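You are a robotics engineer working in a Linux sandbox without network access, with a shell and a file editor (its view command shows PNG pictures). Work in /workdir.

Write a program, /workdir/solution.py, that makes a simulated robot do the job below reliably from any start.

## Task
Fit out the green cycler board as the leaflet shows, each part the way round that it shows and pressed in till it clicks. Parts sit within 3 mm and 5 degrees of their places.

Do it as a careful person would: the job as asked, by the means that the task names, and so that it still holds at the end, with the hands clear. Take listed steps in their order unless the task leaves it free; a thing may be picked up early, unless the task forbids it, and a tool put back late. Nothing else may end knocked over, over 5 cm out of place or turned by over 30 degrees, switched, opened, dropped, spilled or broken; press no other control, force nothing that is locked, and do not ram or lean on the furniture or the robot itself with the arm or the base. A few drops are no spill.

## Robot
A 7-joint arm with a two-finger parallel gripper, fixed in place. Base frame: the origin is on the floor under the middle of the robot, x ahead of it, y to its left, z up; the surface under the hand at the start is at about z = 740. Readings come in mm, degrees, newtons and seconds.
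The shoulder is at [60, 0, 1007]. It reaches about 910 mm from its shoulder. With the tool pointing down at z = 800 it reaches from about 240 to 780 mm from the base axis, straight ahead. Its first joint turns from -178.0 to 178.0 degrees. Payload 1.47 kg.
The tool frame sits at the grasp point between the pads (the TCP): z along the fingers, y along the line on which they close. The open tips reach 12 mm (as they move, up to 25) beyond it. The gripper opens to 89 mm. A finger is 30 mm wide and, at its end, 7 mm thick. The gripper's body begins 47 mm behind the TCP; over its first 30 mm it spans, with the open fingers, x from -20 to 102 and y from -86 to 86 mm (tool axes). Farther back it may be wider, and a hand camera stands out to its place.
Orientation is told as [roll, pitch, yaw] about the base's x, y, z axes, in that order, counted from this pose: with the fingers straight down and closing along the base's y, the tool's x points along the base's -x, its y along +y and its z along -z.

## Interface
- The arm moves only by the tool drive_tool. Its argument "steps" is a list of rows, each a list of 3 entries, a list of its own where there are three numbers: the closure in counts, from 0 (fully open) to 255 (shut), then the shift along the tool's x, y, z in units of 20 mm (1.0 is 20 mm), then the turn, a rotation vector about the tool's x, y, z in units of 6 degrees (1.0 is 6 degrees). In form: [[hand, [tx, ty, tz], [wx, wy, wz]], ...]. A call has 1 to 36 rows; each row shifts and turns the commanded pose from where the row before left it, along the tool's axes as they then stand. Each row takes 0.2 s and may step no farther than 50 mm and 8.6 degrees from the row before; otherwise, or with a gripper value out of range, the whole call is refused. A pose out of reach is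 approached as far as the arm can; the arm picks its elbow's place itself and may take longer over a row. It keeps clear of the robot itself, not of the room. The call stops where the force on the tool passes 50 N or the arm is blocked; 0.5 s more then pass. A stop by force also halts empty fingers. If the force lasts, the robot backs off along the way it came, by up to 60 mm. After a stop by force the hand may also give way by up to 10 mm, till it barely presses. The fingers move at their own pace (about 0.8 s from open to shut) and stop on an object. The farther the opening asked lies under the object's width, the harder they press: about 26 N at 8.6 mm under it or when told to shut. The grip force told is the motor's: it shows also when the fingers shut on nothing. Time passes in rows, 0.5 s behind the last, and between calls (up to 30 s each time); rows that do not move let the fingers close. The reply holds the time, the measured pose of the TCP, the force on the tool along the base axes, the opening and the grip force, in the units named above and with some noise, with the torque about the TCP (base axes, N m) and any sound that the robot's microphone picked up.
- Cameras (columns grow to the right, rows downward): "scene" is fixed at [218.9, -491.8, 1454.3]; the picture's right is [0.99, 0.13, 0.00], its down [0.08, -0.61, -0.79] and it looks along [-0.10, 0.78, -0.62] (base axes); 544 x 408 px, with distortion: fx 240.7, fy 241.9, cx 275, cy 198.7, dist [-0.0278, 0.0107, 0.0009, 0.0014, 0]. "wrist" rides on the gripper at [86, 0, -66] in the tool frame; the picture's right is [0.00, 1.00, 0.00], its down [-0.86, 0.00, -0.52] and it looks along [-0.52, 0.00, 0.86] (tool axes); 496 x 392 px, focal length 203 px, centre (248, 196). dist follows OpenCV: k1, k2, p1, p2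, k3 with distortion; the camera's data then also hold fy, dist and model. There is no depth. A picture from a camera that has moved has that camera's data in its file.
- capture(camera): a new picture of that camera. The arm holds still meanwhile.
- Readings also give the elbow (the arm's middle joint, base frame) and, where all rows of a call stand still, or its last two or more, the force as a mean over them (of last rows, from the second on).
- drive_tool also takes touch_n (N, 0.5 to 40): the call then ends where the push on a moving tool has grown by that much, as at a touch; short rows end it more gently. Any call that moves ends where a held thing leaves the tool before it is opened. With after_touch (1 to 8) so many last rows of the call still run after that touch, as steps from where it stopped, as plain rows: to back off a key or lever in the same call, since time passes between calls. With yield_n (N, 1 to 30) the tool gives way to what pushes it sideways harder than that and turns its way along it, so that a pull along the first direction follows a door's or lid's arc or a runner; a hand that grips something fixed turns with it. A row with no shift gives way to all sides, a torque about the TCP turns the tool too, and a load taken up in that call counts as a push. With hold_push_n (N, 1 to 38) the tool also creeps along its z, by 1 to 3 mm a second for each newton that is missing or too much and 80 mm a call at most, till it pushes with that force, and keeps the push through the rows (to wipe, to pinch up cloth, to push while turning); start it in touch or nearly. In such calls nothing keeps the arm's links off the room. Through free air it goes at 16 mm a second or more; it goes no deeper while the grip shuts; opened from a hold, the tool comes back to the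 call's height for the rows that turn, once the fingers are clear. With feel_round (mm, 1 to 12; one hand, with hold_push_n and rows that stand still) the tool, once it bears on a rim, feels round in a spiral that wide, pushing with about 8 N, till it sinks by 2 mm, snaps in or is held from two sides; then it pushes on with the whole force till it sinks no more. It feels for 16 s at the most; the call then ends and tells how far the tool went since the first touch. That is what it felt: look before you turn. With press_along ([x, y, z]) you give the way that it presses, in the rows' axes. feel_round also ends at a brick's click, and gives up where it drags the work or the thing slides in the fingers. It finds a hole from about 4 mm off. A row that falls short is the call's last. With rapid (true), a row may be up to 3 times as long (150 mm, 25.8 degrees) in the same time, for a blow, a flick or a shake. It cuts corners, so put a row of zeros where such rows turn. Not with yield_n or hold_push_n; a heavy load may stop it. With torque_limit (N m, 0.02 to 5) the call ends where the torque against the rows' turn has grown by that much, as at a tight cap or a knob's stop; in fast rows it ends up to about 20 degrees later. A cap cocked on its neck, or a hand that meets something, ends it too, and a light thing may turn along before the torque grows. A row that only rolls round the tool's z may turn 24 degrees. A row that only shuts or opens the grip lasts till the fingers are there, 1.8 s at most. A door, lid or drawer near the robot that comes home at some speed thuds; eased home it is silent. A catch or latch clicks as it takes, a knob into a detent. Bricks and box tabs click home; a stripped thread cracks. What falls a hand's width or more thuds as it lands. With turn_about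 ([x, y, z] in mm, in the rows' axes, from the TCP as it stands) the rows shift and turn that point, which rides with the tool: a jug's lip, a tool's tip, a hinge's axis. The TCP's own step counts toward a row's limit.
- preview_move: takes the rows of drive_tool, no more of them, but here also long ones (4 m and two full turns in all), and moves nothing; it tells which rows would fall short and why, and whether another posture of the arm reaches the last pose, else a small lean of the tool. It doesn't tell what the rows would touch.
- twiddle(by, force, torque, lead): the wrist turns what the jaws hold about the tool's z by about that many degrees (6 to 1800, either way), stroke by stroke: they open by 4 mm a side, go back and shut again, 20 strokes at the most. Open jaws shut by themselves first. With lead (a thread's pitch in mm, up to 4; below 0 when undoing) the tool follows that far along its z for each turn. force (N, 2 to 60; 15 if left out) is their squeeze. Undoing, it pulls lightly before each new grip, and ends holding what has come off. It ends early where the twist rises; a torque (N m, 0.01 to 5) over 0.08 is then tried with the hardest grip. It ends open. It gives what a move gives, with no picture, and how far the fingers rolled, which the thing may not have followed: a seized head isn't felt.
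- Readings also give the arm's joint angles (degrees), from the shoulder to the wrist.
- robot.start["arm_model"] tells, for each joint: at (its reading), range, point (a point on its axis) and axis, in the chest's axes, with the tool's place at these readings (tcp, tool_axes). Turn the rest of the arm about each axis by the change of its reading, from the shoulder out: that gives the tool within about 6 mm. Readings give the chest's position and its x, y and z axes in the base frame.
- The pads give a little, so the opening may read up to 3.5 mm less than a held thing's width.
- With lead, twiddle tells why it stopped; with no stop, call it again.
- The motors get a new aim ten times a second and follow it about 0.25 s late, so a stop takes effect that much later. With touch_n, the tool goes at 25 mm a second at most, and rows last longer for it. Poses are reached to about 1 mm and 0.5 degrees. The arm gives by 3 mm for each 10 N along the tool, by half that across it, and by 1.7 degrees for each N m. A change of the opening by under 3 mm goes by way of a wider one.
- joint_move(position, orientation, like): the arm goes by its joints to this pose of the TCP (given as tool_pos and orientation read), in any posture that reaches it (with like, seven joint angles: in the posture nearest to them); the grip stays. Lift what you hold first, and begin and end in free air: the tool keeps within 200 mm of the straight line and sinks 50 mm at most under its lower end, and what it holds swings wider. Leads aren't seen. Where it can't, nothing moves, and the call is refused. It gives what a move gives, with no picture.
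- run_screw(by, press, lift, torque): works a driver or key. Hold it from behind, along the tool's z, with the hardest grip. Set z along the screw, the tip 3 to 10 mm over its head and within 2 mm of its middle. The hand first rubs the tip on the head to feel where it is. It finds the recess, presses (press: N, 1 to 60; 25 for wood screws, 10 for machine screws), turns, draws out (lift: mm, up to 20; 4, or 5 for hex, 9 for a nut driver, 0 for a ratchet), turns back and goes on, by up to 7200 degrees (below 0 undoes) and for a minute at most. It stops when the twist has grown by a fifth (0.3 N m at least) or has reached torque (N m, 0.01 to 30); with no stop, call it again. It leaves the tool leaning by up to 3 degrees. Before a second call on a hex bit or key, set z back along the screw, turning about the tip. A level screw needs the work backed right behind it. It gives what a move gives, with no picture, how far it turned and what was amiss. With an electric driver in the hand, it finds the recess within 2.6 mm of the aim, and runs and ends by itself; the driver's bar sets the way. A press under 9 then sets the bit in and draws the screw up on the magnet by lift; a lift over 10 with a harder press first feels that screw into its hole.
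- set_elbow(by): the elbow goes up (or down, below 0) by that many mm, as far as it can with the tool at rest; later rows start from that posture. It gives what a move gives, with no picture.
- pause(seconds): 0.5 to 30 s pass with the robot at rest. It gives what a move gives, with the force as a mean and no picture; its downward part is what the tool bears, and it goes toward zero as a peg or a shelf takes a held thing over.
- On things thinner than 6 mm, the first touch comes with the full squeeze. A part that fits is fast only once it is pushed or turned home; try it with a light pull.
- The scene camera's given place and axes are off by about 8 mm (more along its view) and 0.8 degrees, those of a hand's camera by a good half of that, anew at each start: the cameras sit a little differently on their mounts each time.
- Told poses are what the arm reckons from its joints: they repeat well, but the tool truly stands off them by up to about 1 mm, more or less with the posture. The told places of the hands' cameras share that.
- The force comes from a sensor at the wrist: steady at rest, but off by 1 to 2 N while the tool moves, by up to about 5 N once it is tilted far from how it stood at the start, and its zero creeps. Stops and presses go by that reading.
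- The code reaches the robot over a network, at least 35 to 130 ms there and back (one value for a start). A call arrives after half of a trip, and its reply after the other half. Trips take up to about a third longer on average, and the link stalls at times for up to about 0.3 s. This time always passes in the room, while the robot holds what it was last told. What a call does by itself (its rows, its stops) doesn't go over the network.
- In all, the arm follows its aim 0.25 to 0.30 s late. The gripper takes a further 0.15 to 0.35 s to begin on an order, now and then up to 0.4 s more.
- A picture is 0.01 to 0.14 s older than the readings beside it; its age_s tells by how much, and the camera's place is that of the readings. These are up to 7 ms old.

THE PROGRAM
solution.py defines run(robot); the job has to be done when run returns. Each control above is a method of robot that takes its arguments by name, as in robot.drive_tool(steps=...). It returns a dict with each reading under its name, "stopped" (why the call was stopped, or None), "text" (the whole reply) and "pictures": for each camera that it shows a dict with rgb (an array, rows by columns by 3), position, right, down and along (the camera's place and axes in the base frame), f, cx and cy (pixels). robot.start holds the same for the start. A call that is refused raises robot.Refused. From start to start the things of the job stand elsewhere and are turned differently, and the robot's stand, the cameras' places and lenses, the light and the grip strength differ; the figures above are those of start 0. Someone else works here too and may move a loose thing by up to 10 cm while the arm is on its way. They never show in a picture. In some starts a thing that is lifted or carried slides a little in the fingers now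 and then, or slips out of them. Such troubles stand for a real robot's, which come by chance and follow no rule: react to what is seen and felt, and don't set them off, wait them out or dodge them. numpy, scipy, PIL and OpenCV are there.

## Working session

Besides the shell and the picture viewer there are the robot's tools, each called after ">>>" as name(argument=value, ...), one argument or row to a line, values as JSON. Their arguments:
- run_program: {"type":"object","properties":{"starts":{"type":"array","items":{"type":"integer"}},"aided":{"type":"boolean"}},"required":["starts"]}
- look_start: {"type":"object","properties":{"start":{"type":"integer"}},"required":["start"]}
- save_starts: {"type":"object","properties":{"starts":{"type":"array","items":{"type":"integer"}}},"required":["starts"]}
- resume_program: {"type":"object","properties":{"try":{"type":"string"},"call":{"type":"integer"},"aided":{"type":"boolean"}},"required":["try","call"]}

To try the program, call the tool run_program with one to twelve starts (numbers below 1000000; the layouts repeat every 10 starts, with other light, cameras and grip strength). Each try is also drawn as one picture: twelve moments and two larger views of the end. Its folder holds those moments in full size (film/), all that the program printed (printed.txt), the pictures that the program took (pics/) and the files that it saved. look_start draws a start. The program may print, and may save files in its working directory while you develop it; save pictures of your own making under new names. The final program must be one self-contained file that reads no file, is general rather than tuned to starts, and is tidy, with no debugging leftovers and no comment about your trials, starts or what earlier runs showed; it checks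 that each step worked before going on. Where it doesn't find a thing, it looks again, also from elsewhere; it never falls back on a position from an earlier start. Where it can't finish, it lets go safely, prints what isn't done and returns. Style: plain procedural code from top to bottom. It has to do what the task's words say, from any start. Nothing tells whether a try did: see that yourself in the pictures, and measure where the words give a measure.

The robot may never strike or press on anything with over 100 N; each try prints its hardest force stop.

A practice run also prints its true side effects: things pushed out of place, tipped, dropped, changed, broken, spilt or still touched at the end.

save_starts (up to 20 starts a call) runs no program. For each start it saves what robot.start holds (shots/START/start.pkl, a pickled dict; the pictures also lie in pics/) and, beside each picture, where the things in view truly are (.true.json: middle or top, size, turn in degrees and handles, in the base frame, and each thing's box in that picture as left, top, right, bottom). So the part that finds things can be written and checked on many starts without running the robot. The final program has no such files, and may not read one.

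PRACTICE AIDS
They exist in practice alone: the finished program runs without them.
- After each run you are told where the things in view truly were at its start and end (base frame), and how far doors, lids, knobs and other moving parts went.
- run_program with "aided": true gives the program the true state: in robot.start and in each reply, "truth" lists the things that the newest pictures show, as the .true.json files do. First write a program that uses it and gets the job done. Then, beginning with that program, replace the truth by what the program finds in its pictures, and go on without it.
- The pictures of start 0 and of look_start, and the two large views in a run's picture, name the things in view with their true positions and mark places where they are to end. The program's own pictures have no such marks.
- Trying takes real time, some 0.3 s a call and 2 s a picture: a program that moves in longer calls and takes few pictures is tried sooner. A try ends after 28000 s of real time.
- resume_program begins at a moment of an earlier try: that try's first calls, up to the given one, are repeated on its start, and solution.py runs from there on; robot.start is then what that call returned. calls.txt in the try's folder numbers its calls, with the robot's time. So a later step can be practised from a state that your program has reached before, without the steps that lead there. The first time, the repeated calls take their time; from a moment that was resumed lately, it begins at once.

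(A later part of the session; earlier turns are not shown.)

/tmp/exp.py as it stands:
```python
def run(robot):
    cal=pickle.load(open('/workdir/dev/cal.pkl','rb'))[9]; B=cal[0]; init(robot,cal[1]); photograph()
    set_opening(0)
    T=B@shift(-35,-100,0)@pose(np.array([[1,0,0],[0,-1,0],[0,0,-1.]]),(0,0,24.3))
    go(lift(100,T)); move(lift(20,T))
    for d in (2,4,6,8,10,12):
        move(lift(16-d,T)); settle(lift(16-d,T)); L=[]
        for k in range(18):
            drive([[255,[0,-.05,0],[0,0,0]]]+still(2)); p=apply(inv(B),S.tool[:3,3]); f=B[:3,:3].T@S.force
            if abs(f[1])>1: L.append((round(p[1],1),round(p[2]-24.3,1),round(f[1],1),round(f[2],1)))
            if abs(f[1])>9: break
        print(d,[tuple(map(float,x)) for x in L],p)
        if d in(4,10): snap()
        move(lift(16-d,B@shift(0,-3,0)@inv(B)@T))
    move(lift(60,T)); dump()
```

View /tmp/a.png

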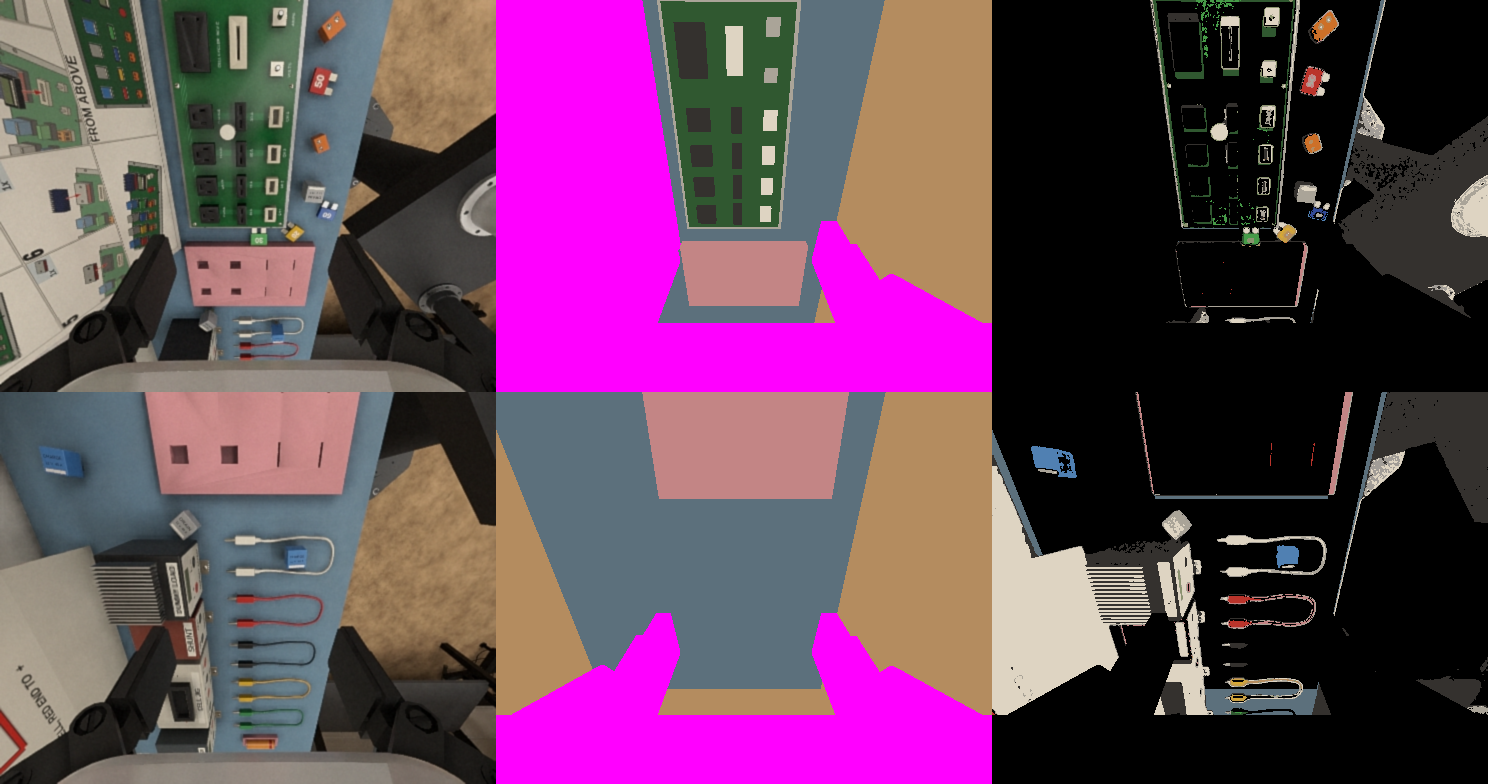

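```bash
cd /workdir; ls; wc -l src/*.py dev/*.py; cat dev/build.sh dev/mkexp.sh
```

```text
dev
pics
runs
shots
solution.py
src
start0
   162 src/a_shapes.py
   123 src/b_edges.py
    29 src/c_hand.py
   107 src/d_board.py
    65 src/d_parts.py
   127 src/e_arm.py
   121 src/f_colours.py
   156 src/g_find.py
    28 dev/base.py
    77 dev/dims.py
    40 dev/dims2.py
    26 dev/exp_head.py
    44 dev/kin.py
    15 dev/mosaic.py
    39 dev/off.py
   890 dev/sol.py
    23 dev/util.py
     4 dev/v.py
  2076 total
#!/bin/bash
cd /workdir; cat src/*.py > dev/sol.py
#!/bin/bash
cd /workdir; dev/build.sh; cat dev/sol.py dev/exp_head.py ${1:-/tmp/exp.py} > solution.py
```

```bash
cd /workdir; cat src/a_shapes.py src/b_edges.py src/c_hand.py
```

```text
"""Fits out the cycler board: finds the parts with the hand camera, stands them up where needed and presses them home.

Poses are 4 x 4 matrices in mm. The board's frame has x to the right, y to the back and z = 0 on the bench.
A part's frame has the same axes when the part is fitted, and its origin in the face that it sits on.
"""
from types import SimpleNamespace

import cv2
import numpy as np
from scipy import ndimage
from scipy.optimize import least_squares
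from scipy.spatial.transform import Rotation

UP = np.array([0.0, 0.0, 1.0])
PRINTS = {"dark print": -0.12, "light print": 0.15}
S = SimpleNamespace()


# ---------------------------------------------------------------- poses

def unit(v):
    v = np.asarray(v, float)
    return v / np.maximum(np.linalg.norm(v, axis=-1, keepdims=True), 1e-9)


def pose(R=None, p=(0, 0, 0)):
    T = np.eye(4)
    T[:3, :3] = np.eye(3) if R is None else R
    T[:3, 3] = p
    return T


def turn(axis, degrees):
    axis = np.eye(3)["xyz".index(axis)] if isinstance(axis, str) else unit(axis)
    return pose(Rotation.from_rotvec(axis * np.radians(degrees)).as_matrix())


def shift(x, y=0.0, z=0.0):
    return pose(p=x if np.ndim(x) else (x, y, z))


def inv(T):
    return np.linalg.inv(T)


def apply(T, points):
    return np.asarray(points, float) @ np.swapaxes(T[..., :3, :3], -1, -2) + (T[..., None, :3, 3] if T.ndim > 2 else T[:3, 3])


def angle_between(A, B):
    cosine = ((A[..., :3, :3] * B[..., :3, :3]).sum((-1, -2)) - 1) / 2
    return np.degrees(np.arccos(np.clip(cosine, -1, 1)))


def nudged(T, step):
    """T moved by a shift and a rotation vector, both in its own axes."""
    step = np.asarray(step, float)
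    D = np.zeros(step.shape[:-1] + (4, 4))
    D[..., :3, :3] = Rotation.from_rotvec(step[..., 3:]).as_matrix()
    D[..., :3, 3] = step[..., :3]
    D[..., 3, 3] = 1
    return T @ D


def offset(A, B):
    """The step for which nudged(A, step) is B."""
    D = inv(A) @ B
    return np.concatenate([D[..., :3, 3], Rotation.from_matrix(D[..., :3, :3]).as_rotvec()], -1)


# ---------------------------------------------------------------- shapes

def box(x, y, wide, deep, low, high, paint, kind="box"):
    """A block (or an upright cylinder, kind "round"); a flat one is a mark on the face that it lies in."""
    return SimpleNamespace(mid=np.array([x, y, (low + high) / 2]), half=np.array([wide, deep, high - low]) / 2, paint=paint, kind=kind)


def disc(x, y, across, low, high, paint):
    return box(x, y, across, across, low, high, paint, "round")


def spread(half, step):
    n = max(1, int(round(2 * half / step)))
    return ((np.arange(n) + 0.5) / n * 2 - 1) * half


def is_mark(piece):
    return piece.half.min() == 0


def outward(mark, body):
    k = int(np.argmin(mark.half))
    return np.eye(3)[k] * np.sign(mark.mid[k] - body.mid[k])


def edge_samples(pieces, step):
    """Rows of point, direction, the normals of the two faces that meet there, whether it shows only as an outline, and piece."""
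    rows = []
    for n, b in enumerate(pieces):
        face = outward(b, pieces[0]) if is_mark(b) else None
        if b.paint in PRINTS:
            continue
        if b.kind == "round":
            for a in spread(np.pi, min(step / b.half[0], 0.8)):
                out, along = np.array([np.cos(a), np.sin(a), 0]), np.array([-np.sin(a), np.cos(a), 0])
                for s in (1, -1) if face is None else (0,):
                    normals = (s * UP, out) if face is None else (face, face)
                    rows.append([*(b.mid + out * b.half + s * UP * b.half), *along, *normals[0], *normals[1], 0, n])
            for a in spread(np.pi, 0.2) if face is None else ():
                before, out, after = (np.array([np.cos(a + d), np.sin(a + d), 0]) for d in (-np.pi / 31, 0, np.pi / 31))
                rows += [[*(b.mid + out * b.half + z * UP), *UP, *before, *after, 1, n] for z in spread(b.half[2] - 1, step)]
            continue
        for k in range(3):
            e, u, v = np.roll(np.eye(3), -k, 0)
            if b.half[k] < 1.2:
                continue
            for su in (1, -1) if u @ b.half else (0,):
                for sv in (1, -1) if v @ b.half else (0,):
                    normals = (su * u, sv * v) if face is None else (face, face)
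                    corner = b.mid + (su * u + sv * v) * b.half
                    rows += [[*(corner + t * e), *e, *normals[0], *normals[1], 0, n] for t in spread(b.half[k] - 0.8, step)]
    return np.array(rows)


def skin_samples(pieces, step):
    """Rows of point, normal, area, face number and piece, over all outer faces."""
    rows = []
    for n, b in enumerate(pieces):
        if is_mark(b):
            continue
        for k in (2,) if b.kind == "round" else range(3):
            e, u, v = np.roll(np.eye(3), -k, 0)
            us, vs = spread(u @ b.half, step), spread(v @ b.half, step)
            area = 4 * (u @ b.half) * (v @ b.half) / len(us) / len(vs)
            rows += [[*(b.mid + s * e * b.half + i * u + j * v), *(s * e), area, n * 20 + 2 * k + (s > 0), n]
                     for s in (1, -1) for i in us for j in vs if b.kind == "box" or np.hypot(i, j) < b.half[0]]
        for a in spread(np.pi, step / b.half[0]) if b.kind == "round" else ():
            out = np.array([np.cos(a), np.sin(a), 0])
            rows += [[*(b.mid + out * b.half + z * UP), *out, step ** 2, n * 20 + 6 + int((a + np.pi) * 2), n] for z in spread(b.half[2], step)]
    rows = np.array(rows)
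    for n, b in enumerate(pieces):
        if is_mark(b):
            d = np.abs(rows[:, :3] - b.mid)
            on = (d <= b.half + 0.01).all(1) & ((b.kind == "box") | (np.hypot(d[:, 0], d[:, 1]) < b.half[0]))
            rows[on, 8] = n
    return rows


def blocks_of(pieces, inner=False):
    """Middles and half sizes of the solid pieces; a cylinder counts as the block round it, or the one inside it."""
    solid = [b for b in pieces if not is_mark(b)]
    return np.array([b.mid for b in solid]), np.array([b.half * ([0.7, 0.7, 1] if inner and b.kind == "round" else 1) for b in solid])


def corners_of(mids, halves):
    signs = np.array([(x, y, z) for x in (-1, 1) for y in (-1, 1) for z in (-1, 1)])
    return (np.reshape(mids, (-1, 1, 3)) + signs * np.reshape(halves, (-1, 1, 3))).reshape(-1, 3)


def model(pieces, step=2.5, **facts):
    return SimpleNamespace(pieces=pieces, solids=[b for b in pieces if not is_mark(b)], edges=edge_samples(pieces, step),
                           inner=blocks_of(pieces, True), corners=corners_of(*blocks_of(pieces)), **facts)


# ---------------------------------------------------------------- cameras and edges

def camera_pose(picture):
    axes = np.stack([picture["right"], picture["down"], picture["along"]], 1)
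    return pose(Rotation.from_matrix(axes).as_matrix(), picture["position"])


def project(view, points):
    """Pixel and depth of points that are given in the camera's axes."""
    depth = points[..., 2]
    return points[..., :2] / np.maximum(depth, 1e-3)[..., None] * view.f + view.centre, depth


def in_picture(view, pixels, depth, border=3):
    rows, columns = view.rgb.shape[:2]
    return (depth > 10) & (pixels.min(-1) > border) & (pixels[..., 0] < columns - 1 - border) & (pixels[..., 1] < rows - 1 - border)


def lookup(image, pixels):
    flat = np.clip(pixels.reshape(-1, 2), -9, 9999).astype(np.float32)
    padded = np.concatenate([flat, np.zeros((1024 - len(flat) % 1024, 2), np.float32)]).reshape(-1, 1024, 2)
    found = cv2.remap(image, padded, None, cv2.INTER_LINEAR, borderMode=cv2.BORDER_REPLICATE)
    return found.reshape((-1,) + image.shape[2:])[:len(flat)].reshape(pixels.shape[:-1] + image.shape[2:])


def nearest(image, pixels):
    rows, columns = image.shape[:2]
    return image[(pixels[..., 1] + 0.5).clip(0, rows - 1).astype(int), (pixels[..., 0] + 0.5).clip(0, columns - 1).astype(int)]


def blocked(points, eye, mids, halves):
    """Whether the lines from the points to the eye pass through any of these blocks, all in one frame."""
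    ray = (eye - points).astype(np.float32)
    ray[np.abs(ray) < 1e-4] = 1e-4
    scale, points = 1 / ray, points.astype(np.float32)
    start = 0.5 / np.sqrt((ray * ray).sum(-1))
    hit = np.zeros(ray.shape[:-1], bool)
    for mid, half in zip(np.float32(mids), np.float32(halves) - np.float32(0.1)):
        middle, reach = (mid - points) * scale, half * np.abs(scale)
        enter, leave = middle - reach, middle + reach
        enter = np.maximum(np.maximum(enter[..., 0], enter[..., 1]), np.maximum(enter[..., 2], start))
        hit |= enter < np.minimum(np.minimum(leave[..., 0], leave[..., 1]), np.minimum(leave[..., 2], 1))
    return hit


def edge_terms(view, shape, Ts, seen, reach):
    """For each pose in Ts and each edge sample: how many pixels off the picture's edge lies, its strength, and the slope of that
    distance to a step of the pose."""
    E = shape.edges
    M = inv(view.cam) @ Ts
    which, sample = np.nonzero(seen)
    R = M[which, :3, :3]
    point = np.einsum("nij,nj->ni", R, E[sample, :3]) + M[which, :3, 3]
    pixel, depth = project(view, point)
    plane = np.cross(point, np.einsum("nij,nj->ni", R, E[sample, 3:6]))
    normal = unit(plane[:, :2])
    steps = np.arange(-reach - 1, reach + 1.5) * (1.0 if reach > 3 else 0.7)
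    slopes = lookup(view.slopes, pixel[:, None] + steps[:, None] * normal[:, None])
    across = slopes[..., :3] * normal[:, None, :1] + slopes[..., 3:] * normal[:, None, 1:]
    strength = np.sqrt(np.maximum(2 * (across ** 2).sum(-1) - (slopes ** 2).sum(-1), 1e-9))
    inner = strength[:, 1:-1]
    peaks = np.where((inner >= strength[:, :-2]) & (inner >= strength[:, 2:]), inner / (inner + 0.03), 0)
    merit = peaks * np.exp(-0.5 * (steps[1:-1] / (0.8 * reach)) ** 2)
    best, rows = merit.argmax(1), np.arange(len(point))
    a, b, c = (strength[rows, best + k] for k in range(3))
    distance = steps[best + 1] + (steps[1] - steps[0]) * np.clip(0.5 * (c - a) / np.maximum(2 * b - a - c, 1e-6), -0.5, 0.5)
    pull = np.column_stack([normal, -(normal * point[:, :2]).sum(1) / depth]) * (view.f / depth)[:, None]
    own = np.einsum("nji,nj->ni", R, pull)
    return SimpleNamespace(which=which, sample=sample, distance=distance, weight=peaks[rows, best], pixel=pixel, normal=normal,
                           slope=np.hstack([own, np.cross(E[sample, :3], own)]), camera_slope=-np.hstack([pull, np.cross(point, pull)]))


def edges_seen(view, shape, Ts):
    """Which edge samples face the camera, at each pose, with nothing in front of them."""
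    E, M = shape.edges, inv(view.cam) @ Ts
    eye = inv(M)[:, None, :3, 3]
    pixel, depth = project(view, apply(M, E[:, :3]))
    toward = unit(eye - E[:, :3])
    one, two = (toward * E[:, 6:9]).sum(-1), (toward * E[:, 9:12]).sum(-1)
    facing = np.where(E[:, 12] > 0, one * two < 0, np.maximum(one, two) > 0.12) & (np.abs((toward * E[:, 3:6]).sum(-1)) < 0.95)
    return facing & in_picture(view, pixel, depth) & (nearest(view.depth, pixel) > depth - 3) & ~blocked(E[None, :, :3], eye, *shape.inner)


def slopes_of(rgb):
    smooth = cv2.GaussianBlur(np.sqrt(rgb.astype(np.float32) / 255), (0, 0), 0.7)
    grey = smooth.mean(2, keepdims=True)
    smooth = grey + 1.6 * (smooth - grey)
    return np.dstack([cv2.Scharr(smooth, cv2.CV_32F, 1, 0), cv2.Scharr(smooth, cv2.CV_32F, 0, 1)]) / 32


def refine(views, shape, Ts, reaches, prior=None):
    """Moves each pose until the shape's edges lie on those in the views. prior is a pose and the weights of a step from it."""
    damping = np.diag([0.05] * 3 + [8.0] * 3)
    for n, reach in enumerate(reaches):
        if n % 3 == 0:
            seen = [edges_seen(view, shape, Ts) for view in views]
        H, g = np.tile(damping * reach, (len(Ts), 1, 1)), np.zeros((len(Ts), 6))
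        for view, mask in zip(views, seen):
            if mask.any():
                t = edge_terms(view, shape, Ts, mask, reach)
                weighted = t.slope * (t.weight ** 2 / (1 + (t.distance / (0.4 * reach)) ** 2) ** 2)[:, None]
                present, first = np.unique(t.which, return_index=True)
                H[present] += np.add.reduceat(weighted[:, :, None] * t.slope[:, None], first)
                g[present] += np.add.reduceat(weighted * t.distance[:, None], first)
        if prior is not None:
            H += prior[1]
            g += offset(Ts, prior[0]) @ prior[1]
        Ts = nudged(Ts, np.linalg.solve(H, g[..., None])[..., 0])
    return Ts


def edge_support(views, shape, Ts):
    """For each pose, how many of its edge samples are borne out by the views, and how many should show."""
    found, count = np.zeros(len(Ts)), np.zeros(len(Ts))
    for view in views:
        seen = edges_seen(view, shape, Ts)
        if seen.any():
            t = edge_terms(view, shape, Ts, seen, 2)
            found += np.bincount(t.which, np.minimum(1, 1.5 * t.weight) * np.exp(-0.5 * (t.distance / 0.6) ** 2), len(Ts))
            count += seen.sum(1)
    return found, count


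# ---------------------------------------------------------------- the hand

def fingertip(opening):
    """How far the tips reach beyond the TCP: the fingers swing on 55 mm links."""
    return np.sqrt(55 ** 2 - (opening / 2 - 9) ** 2) - 29.9


def finger_outlines(opening):
    """Half width and outline (y and z in the tool's frame) of a finger's plate, its rib, and its two links."""
    y, z = opening / 2, fingertip(opening)
    return [(15, [(y, z), (y + 6.3, z), (y + 6.3, z - 40), (y, z - 40)]),
            (8.5, [(y + 6, z - 11.5), (y + 14, z - 11.5), (y + 14, z - 42), (y + 6, z - 42)]),
            (18, [(y + 3, z - 44), (y + 14, z - 38), (y + 34, z - 60), (42, -95), (12, -76)]),
            (9, [(y + 14, z - 40), (y + 33, z - 56), (y + 47, z - 75), (45, -95), (35, -70)])]


def hand_depths(view):
    """A depth picture of the hand, to tell what it hides."""
    depths = np.full(view.rgb.shape[:2], 1e6, np.float32)
    to_camera = inv(view.cam) @ view.tool
    for wide, outline in finger_outlines(view.opening)[::-1]:
        for side in (1, -1):
            pixel, _ = project(view, apply(to_camera, [(x, side * y, z) for x in (-wide, wide) for y, z in outline]))
            cv2.fillConvexPoly(depths, cv2.convexHull(np.int32(pixel.round())), 1.0)
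    pixel, _ = project(view, apply(to_camera, (22, 0, -47)))
    depths[int(pixel[1]):] = 1
    return cv2.erode(depths, np.ones((5, 5), np.uint8))
```

```bash
cd /workdir; cat src/d_board.py src/d_parts.py src/e_arm.py
```

```text
# ---------------------------------------------------------------- the board

COLUMNS = (-125, -75, -25, 25)
HEIGHT_TRUST = 5


def board_pieces():
    pieces = [box(0, 0, 309.6, 159.6, 14.4, 16, "board"), box(0, 0, 329.5, 174, 0, 5.5, "steel")]
    for x in COLUMNS:
        pieces += [box(x, 45, 30.6, 30.6, 16, 27.2, "black"), box(x, -8, 35.6, 14.8, 16, 28.2, "black"), box(x, -55, 26.2, 18.4, 16, 25.2, "white"),
                   box(x, -55, 18.5, 8, 25.2, 25.2, "black"), box(x, 54, 7.5, 2, 27.2, 27.2, "black")]
        pieces += [box(x + 8 * s, 42, 2, 7.5, 27.2, 27.2, "black") for s in (1, -1)]
        pieces += [box(x + 8.5 * s, -8, 8.8, 2.7, 28.2, 28.2, "black") for s in (1, -1)]
    pieces += [box(105, 47, 57.6, 35.7, 16, 24.2, "black"), box(105, -6, 50.3, 20.3, 16, 24.3, "white"), box(105, -6, 33, 3.2, 24.3, 24.3, "black")]
    for x in (80, 130):
        pieces += [box(x, -53, 16.3, 16.3, 16, 23.1, "steel"), disc(x, -53, 5.4, 23.1, 34, "steel")]
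    return pieces


BOARD = model(board_pieces(), 3)
ROUGH_BOARD = model([b for b in board_pieces() if not is_mark(b) and b.kind == "box"], 7)


def from_above(view, points, image):
    """What a picture shows at these places in the room, and whether it shows them at all."""
    local = apply(inv(view.cam), points)
    if view.lens is not None:
        r2 = ((local[..., :2] / np.maximum(local[..., 2:], 1e-3)) ** 2).sum(-1, keepdims=True).clip(0, 4)
        local[..., :2] *= 1 + view.lens[0] * r2 + view.lens[1] * r2 ** 2
    pixel, depth = project(view, local)
    return lookup(image, pixel), in_picture(view, pixel, depth) & (nearest(view.depth, pixel) > depth - 3)


def search_board(views, height, middle, span, cell):
    """The board's rough pose from its pattern of green, black and white, and the share of that pattern that was seen."""
    grid = np.arange(-span, span + 1, cell, dtype=float)
    points = np.dstack([*np.meshgrid(grid + middle[0], grid + middle[1]), np.full((len(grid),) * 2, height + 22.0)])
    total, count = np.zeros(points.shape[:2] + (2,), np.float32), np.zeros(points.shape[:2], np.float32)
    for view in views:
        rgb = np.log(view.rgb.astype(np.float32) + 8)
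        green = np.clip((rgb[..., 1] - np.maximum(rgb[..., 0], rgb[..., 2]) - 0.16) / 0.1, -1, 1)
        light = np.clip((rgb.mean(2) - np.median(rgb.mean(2)) + 0.3) / 0.4, -1, 1) * (1 - green) / 2
        found, seen = from_above(view, points, np.dstack([green, light]))
        total += found * seen[..., None]
        count += seen
    total /= np.maximum(count, 1)[..., None]
    local = np.arange(-int(205 / cell), int(205 / cell) + 1) * float(cell)
    x, y = np.meshgrid(local, local)
    best = (-1, None)
    for yaw in np.arange(0, 360, 3.0):
        u, v = apply(turn("z", -yaw), np.dstack([x, y, 0 * x])).transpose(2, 0, 1)[:2]
        pattern = np.zeros(x.shape + (2,), np.float32)
        pattern[(abs(u) < 182) & (abs(v) < 105), 0] = -1
        for b in ROUGH_BOARD.pieces[:1] + ROUGH_BOARD.pieces[2:]:
            inside = (abs(u - b.mid[0]) < b.half[0]) & (abs(v - b.mid[1]) < b.half[1])
            pattern[inside] = {"board": (1, 0), "black": (-1.5, -1.5)}.get(b.paint, (-1.5, 2))
        score = sum(cv2.filter2D(total[..., k], -1, pattern[..., k], borderType=cv2.BORDER_CONSTANT) for k in (0, 1)) / np.abs(pattern).sum()
        if score.max() > best[0]:
            row, column = np.unravel_index(score.argmax(), score.shape)
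            best = (float(score.max()), shift(points[row, column] - 22 * UP) @ turn("z", yaw))
    return best[1], best[0]


def board_in_view(view, rough):
    """The board's pose by one picture alone, and the share of its edges that the picture bears out."""
    rough, _ = search_board([view], rough[2, 3], rough[:2, 3], 240, 3)
    toward = unit(view.cam[:3, 3] - rough[:3, 3])
    Ts = np.array([shift(toward * d) @ rough @ shift(x, y) for d in (-14, -7, 0, 7, 14) for x, y in ((0, 0), (4, 0), (-4, 0), (0, 4), (0, -4))])
    Ts = refine([view], ROUGH_BOARD, Ts, [9, 9, 7, 5, 4, 3])
    found, count = edge_support([view], ROUGH_BOARD, Ts)
    Ts = refine([view], BOARD, Ts[[np.argmax(found)]], [3, 2, 2])
    found, count = edge_support([view], BOARD, Ts)
    return Ts[0], found[0] / max(count[0], 200)


def calibrate(views, boards, height):
    """The board's level pose, and the correction to the hand camera's told place, that agree with the board's pose in each view."""
    corners = np.array([(x, y, 22) for x in (-140, 140) for y in (-65, 65)], float)
    seen = [apply(inv(view.cam) @ T, corners) for view, T in zip(views, boards)]

    def unpack(x):
        return shift(x[:3]) @ turn("z", x[3]), nudged(np.eye(4), x[4:])

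    def misfit(x):
        board, mount = unpack(x)
        gaps = [(apply(view.told @ mount, points) - apply(board, corners)).ravel() for view, points in zip(views, seen)]
        return np.concatenate(gaps + [x[4:7] / 20, x[7:] * 3, [(x[2] - height) / 5]])

    first = np.r_[boards[0][:3, 3], np.degrees(np.arctan2(boards[0][1, 0], boards[0][0, 0])), np.zeros(6)]
    board, mount = unpack(least_squares(misfit, first, loss="soft_l1", x_scale=[1] * 7 + [0.005] * 3).x)
    free = [0, 1, 2, 5, 6, 7, 8, 9, 10, 11]
    for reach in (4, 3, 3, 2, 2, 2):
        H, g = np.eye(12) * 0.02, np.zeros(12)
        H[2, 2], g[2] = HEIGHT_TRUST, HEIGHT_TRUST * (height - board[2, 3])
        for view in views:
            view.cam = view.told @ mount
            t = edge_terms(view, BOARD, board[None], edges_seen(view, BOARD, board[None]), reach)
            J = np.hstack([t.slope, t.camera_slope])
            weighted = J * (t.weight ** 2 / (1 + (t.distance / (0.4 * reach)) ** 2) ** 2)[:, None]
            H += weighted.T @ J
            g += weighted.T @ t.distance
        step = np.zeros(12)
        step[free] = np.linalg.solve(H[np.ix_(free, free)], g[free])
        board, mount = nudged(board, step[:6]), nudged(mount, step[6:])
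    return board, mount


# ---------------------------------------------------------------- the parts

def relay(paint):
    return [box(0, 0, 26.7, 26.7, 0, 25.8, paint), box(0, -10.5, 22.4, 3.4, 25.8, 25.8, "white"), box(0, 3.5, 19, 3.5, 25.8, 25.8, "dark print"),
            box(8, -3, 1.2, 6.5, -10, 0, "brass"), box(-8, -3, 1.2, 6.5, -10, 0, "brass"), box(0, 9, 6.5, 1.2, -10, 0, "brass")]


def fuse(paint):
    return ([box(0, 0, 28.8, 8.8, 0, 20.9, paint)] + [box(0, y, 14, 0, 8, 18, "light print") for y in (-4.4, 4.4)]
            + [box(x, 0, 8, 1.6, -11, 0, "steel") for x in (-8.4, 8.4)])


def terminal_block():
    return ([box(0, 0, 21.7, 16.7, 0, 17.8, "orange"), box(0, 0, 18, 7, -8, 0, "orange")]
            + [box(x, -8.35, 6, 0, 5, 13, "black") for x in (-5, 5)] + [disc(x, 3, 5.6, 17.8, 17.8, "steel") for x in (-5, 5)])


def converter():
    return ([box(0, 0, 57.8, 35.8, 0, 13, "steel"), box(0, -17.9, 52, 0, 1.5, 11, "red"), box(0, -8.7, 27, 5.5, 13, 13, "dark print")]
            + [box(x, 0, 4.3, 4.3, 13, 13, "black") for x in (-20, 20)] + [box(x, y, 2, 2, -7, 0, "brass") for x, y in ((-22, 0), (22, 8), (22, -8))])


def heat_sink():
    return ([box(0, 0, 56, 34, 0, 16, "navy")] + [box(x, 0, 3.6, 3.6, -7, 0, "navy") for x in (-20, 20)]
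            + [box(4.95 * k, 0, 3.35, 33, 16, 16, "navy") for k in range(-5, 6)])


def display():
    return [box(0, 0, 55.8, 25.8, 0, 14, "black"), box(0, 3.1, 48, 15.6, 14, 14, "screen"), box(0, -9.3, 48, 4.5, 14, 14, "white"),
            box(0, 0, 32, 2.5, -7, 0, "brass")]


def knob(paint):
    return [disc(0, 0, 19.8, 0, 17, paint), disc(0, 0, 6, 0, 0, "black")]


def part_model(name, pieces, fits):
    """fits: the turns about its axis, in degrees, that leave a part looking the same."""
    body, low = pieces[0], min(b.mid[2] - b.half[2] for b in pieces)
    shape = model(pieces, name=name, fits=fits, body=body, paint=body.paint, pins=-low, height=2 * body.half[2], round=body.kind == "round")
    shape.skins = [skin_samples(pieces, step) for step in (np.sqrt(np.prod(body.half) ** (2 / 3) / 9), 1.7)]
    return shape


BLUE_RELAY, GREY_RELAY = (part_model(f"{name} relay", relay(paint), (0,)) for name, paint in (("blue", "sky"), ("grey", "grey")))
FUSES = [part_model(f"{paint} fuse", fuse(paint), (0, 180)) for paint in ("red", "yellow", "blue", "green")]
TERMINAL = part_model("terminal block", terminal_block(), (0,))
CONVERTER = part_model("converter", converter(), (0,))
HEAT_SINK = part_model("heat sink", heat_sink(), (0, 180))
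DISPLAY = part_model("display", display(), (0,))
KNOBS = [part_model(f"{paint} knob", knob(paint), tuple(range(0, 360, 30))) for paint in ("red", "white")]

# The leaflet's steps in their order: each part with its place on the board.
STEPS = ([(shape, (x, 45, 27.2)) for shape, x in zip((BLUE_RELAY, GREY_RELAY, GREY_RELAY, BLUE_RELAY), COLUMNS)]
         + [(shape, (x, -8, 28.2)) for shape, x in zip(FUSES, COLUMNS)]
         + [(TERMINAL, (x, -55, 25.2)) for x in COLUMNS]
         + [(CONVERTER, (105, 47, 24.2)), (HEAT_SINK, (105, 47, 37.2)), (DISPLAY, (105, -6, 24.3))]
         + [(shape, (x, -53, 23.2)) for shape, x in zip(KNOBS, (80, 130))])

HOLDER = model([box(0, 0, 160, 240, 0, 17, "foam")], 4)
LEAFLET = model([box(0, 0, 420, 3, 0, 320, None)], 6)
LEAFLET_PLACE = shift(0, 108.5, 1) @ turn("x", -33)
BENCH = ((-450, 400), (-200, 305))


# ---------------------------------------------------------------- the arm

FINGERS_DOWN = np.diag([-1.0, 1.0, -1.0])
CAMERA_IN_TOOL = (86.4, 0, -66.2)
COUNTS, OPENINGS = (255, 220, 190, 160, 130, 100, 50, 0), (0, 11.9, 22.7, 32.8, 43.9, 54, 72, 88.9)


def read_arm(start):
    arm, chest = start["arm_model"], pose(np.array(start["chest axes"]).T, start["chest position"])
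    axes = unit(np.array(arm["axis"]) @ chest[:3, :3].T)
    tool = chest @ pose(Rotation.from_matrix(np.array(arm["tool_axes"]).T).as_matrix(), arm["tcp"])
    return SimpleNamespace(at=np.radians(arm["at"]), range=np.radians(arm["range"]), points=apply(chest, arm["point"]), axes=axes,
                           cross=np.cross(np.eye(3), axes[:, None]), tool=tool)


def forward(joints):
    """For each row of joint angles: the tool's pose, and a point and the direction of each joint's axis."""
    arm = S.arm
    T, points, axes = np.tile(np.eye(4), (len(joints), 1, 1)), [], []
    for k, change in enumerate((joints - arm.at).T[:, :, None, None]):
        points.append(T[:, :3, :3] @ arm.points[k] + T[:, :3, 3])
        axes.append(T[:, :3, :3] @ arm.axes[k])
        T[:, :3, :3] = T[:, :3, :3] @ (np.eye(3) + np.sin(change) * arm.cross[k] + (1 - np.cos(change)) * (arm.cross[k] @ arm.cross[k]))
        T[:, :3, 3] = points[-1] - T[:, :3, :3] @ arm.points[k]
    return T @ arm.tool, np.stack(points, 1), np.stack(axes, 1)


def solve_joints(tools, joints, rounds=40):
    """Joint angles near the given ones that reach the tool poses with the elbow up, and whether they do."""
    bearing = np.arctan2(tools[:, 1, 3] - S.arm.points[0, 1], tools[:, 0, 3] - S.arm.points[0, 0])
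    for n in range(rounds):
        reached, points, axes = forward(joints)
        turned = Rotation.from_matrix(tools[:, :3, :3] @ reached[:, :3, :3].transpose(0, 2, 1)).as_rotvec()
        error = np.hstack([(tools - reached)[:, :3, 3] / 300, turned])
        J = np.concatenate([np.cross(axes, reached[:, None, :3, 3] - points) / 300, axes], 2)
        wish = np.zeros_like(joints)
        if n < rounds - 8:
            wish[:, 0], wish[:, 2] = 0.2 * (bearing - joints[:, 0]), -0.2 * joints[:, 2]
        rest = error[..., None] - J.transpose(0, 2, 1) @ wish[..., None]
        step = wish + (J @ np.linalg.solve(J.transpose(0, 2, 1) @ J + 1e-3 * np.eye(6), rest))[..., 0]
        step *= 0.5 / np.maximum(np.abs(step).max(1, keepdims=True), 0.5)
        joints = np.clip(joints + step, S.arm.range[:, 0] + 0.12, S.arm.range[:, 1] - 0.12)
    return joints, np.linalg.norm(error, axis=1) < 2e-3


def postures(tools):
    """A plain posture for each tool pose, and whether there is one."""
    bearing = np.arctan2(tools[:, 1, 3] - S.arm.points[0, 1], tools[:, 0, 3] - S.arm.points[0, 0])
    seeds = np.array([[[b, 0, 0, 1.6, 0, 1.4, roll] for roll in (-1.8, 1.8)] for b in bearing])
    joints, good = solve_joints(np.repeat(tools, 2, 0), seeds.reshape(-1, 7))
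    strain = (joints[:, 0] - np.repeat(bearing, 2)) ** 2 + 0.3 * joints[:, 2] ** 2 + 0.2 * joints[:, 4] ** 2
    best = np.where(good, strain, np.inf).reshape(-1, 2).argmin(1) + 2 * np.arange(len(tools))
    return joints[best], good[best]


def take_reading(reply):
    S.tool = pose(Rotation.from_euler("xyz", reply["orientation"], degrees=True).as_matrix() @ FINGERS_DOWN, reply["tool_pos"] + S.bias)
    S.joints, S.opening, S.force = np.radians(reply["joint angles"]), reply["opening"], np.array(reply["ft_force"])
    return reply


def rows_through(goals, stride):
    rows, here = [], S.tool
    for goal in goals:
        whole = offset(here, goal)
        n = int(max(1, np.ceil(np.linalg.norm(whole[:3]) / stride), np.ceil(np.degrees(np.linalg.norm(whole[3:])) / 8)))
        between = nudged(here, np.arange(n + 1)[:, None] / n * whole)
        rows += [[S.closure, (step[:3] / 20).tolist(), (np.degrees(step[3:]) / 6).tolist()] for step in offset(between[:-1], between[1:])]
        here = goal
    return rows


def still(count):
    return [[S.closure, [0, 0, 0], [0, 0, 0]]] * count


def drive(rows, **options):
    for first in range(0, len(rows), 36):
        reply = take_reading(S.robot.drive_tool(steps=rows[first:first + 36], **options))
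        if reply["stopped"]:
            break
    return reply


def move(*goals, stride=30, **options):
    """Takes the tool through these poses on straight lines."""
    return drive(rows_through(goals, stride) + still(1), **options)


def settle(goal, within=0.3):
    """Takes out what is left between the tool and a pose that it has all but reached."""
    for _ in range(4):
        left = offset(S.tool, goal)
        if np.linalg.norm(left[:3]) < within and np.degrees(np.linalg.norm(left[3:])) < within:
            break
        move(goal)


def set_opening(width):
    S.closure = int(round(np.interp(width, OPENINGS, COUNTS)))
    drive(still(1))
    return drive(still(2))


def swing(goal, joints):
    angles = Rotation.from_matrix(goal[:3, :3] @ FINGERS_DOWN).as_euler("xyz", degrees=True)
    return take_reading(S.robot.joint_move(position=(goal[:3, 3] - S.bias).tolist(), orientation=angles.tolist(), like=np.degrees(joints).tolist()))


def photograph():
    drive(still(1))
    picture = S.robot.capture(camera="wrist")["pictures"]["wrist"]
    return view_of(picture)


def view_of(picture):
    """A picture of the hand camera, made ready for measuring. The tool's readings are brought into line with the camera's place."""
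    S.pictures += 1
    drift = (picture["position"] - apply(S.tool, CAMERA_IN_TOOL)).clip(-2, 2) / min(S.pictures, 10)
    S.bias, S.tool = S.bias + drift, shift(drift) @ S.tool
    view = SimpleNamespace(rgb=picture["rgb"], f=picture["f"], centre=np.array([picture["cx"], picture["cy"]]) - 0.5, lens=None,
                           told=camera_pose(picture), tool=S.tool, opening=S.opening)
    view.cam = view.told @ S.mount
    view.depth, view.slopes = hand_depths(view), slopes_of(view.rgb)
    return view
```

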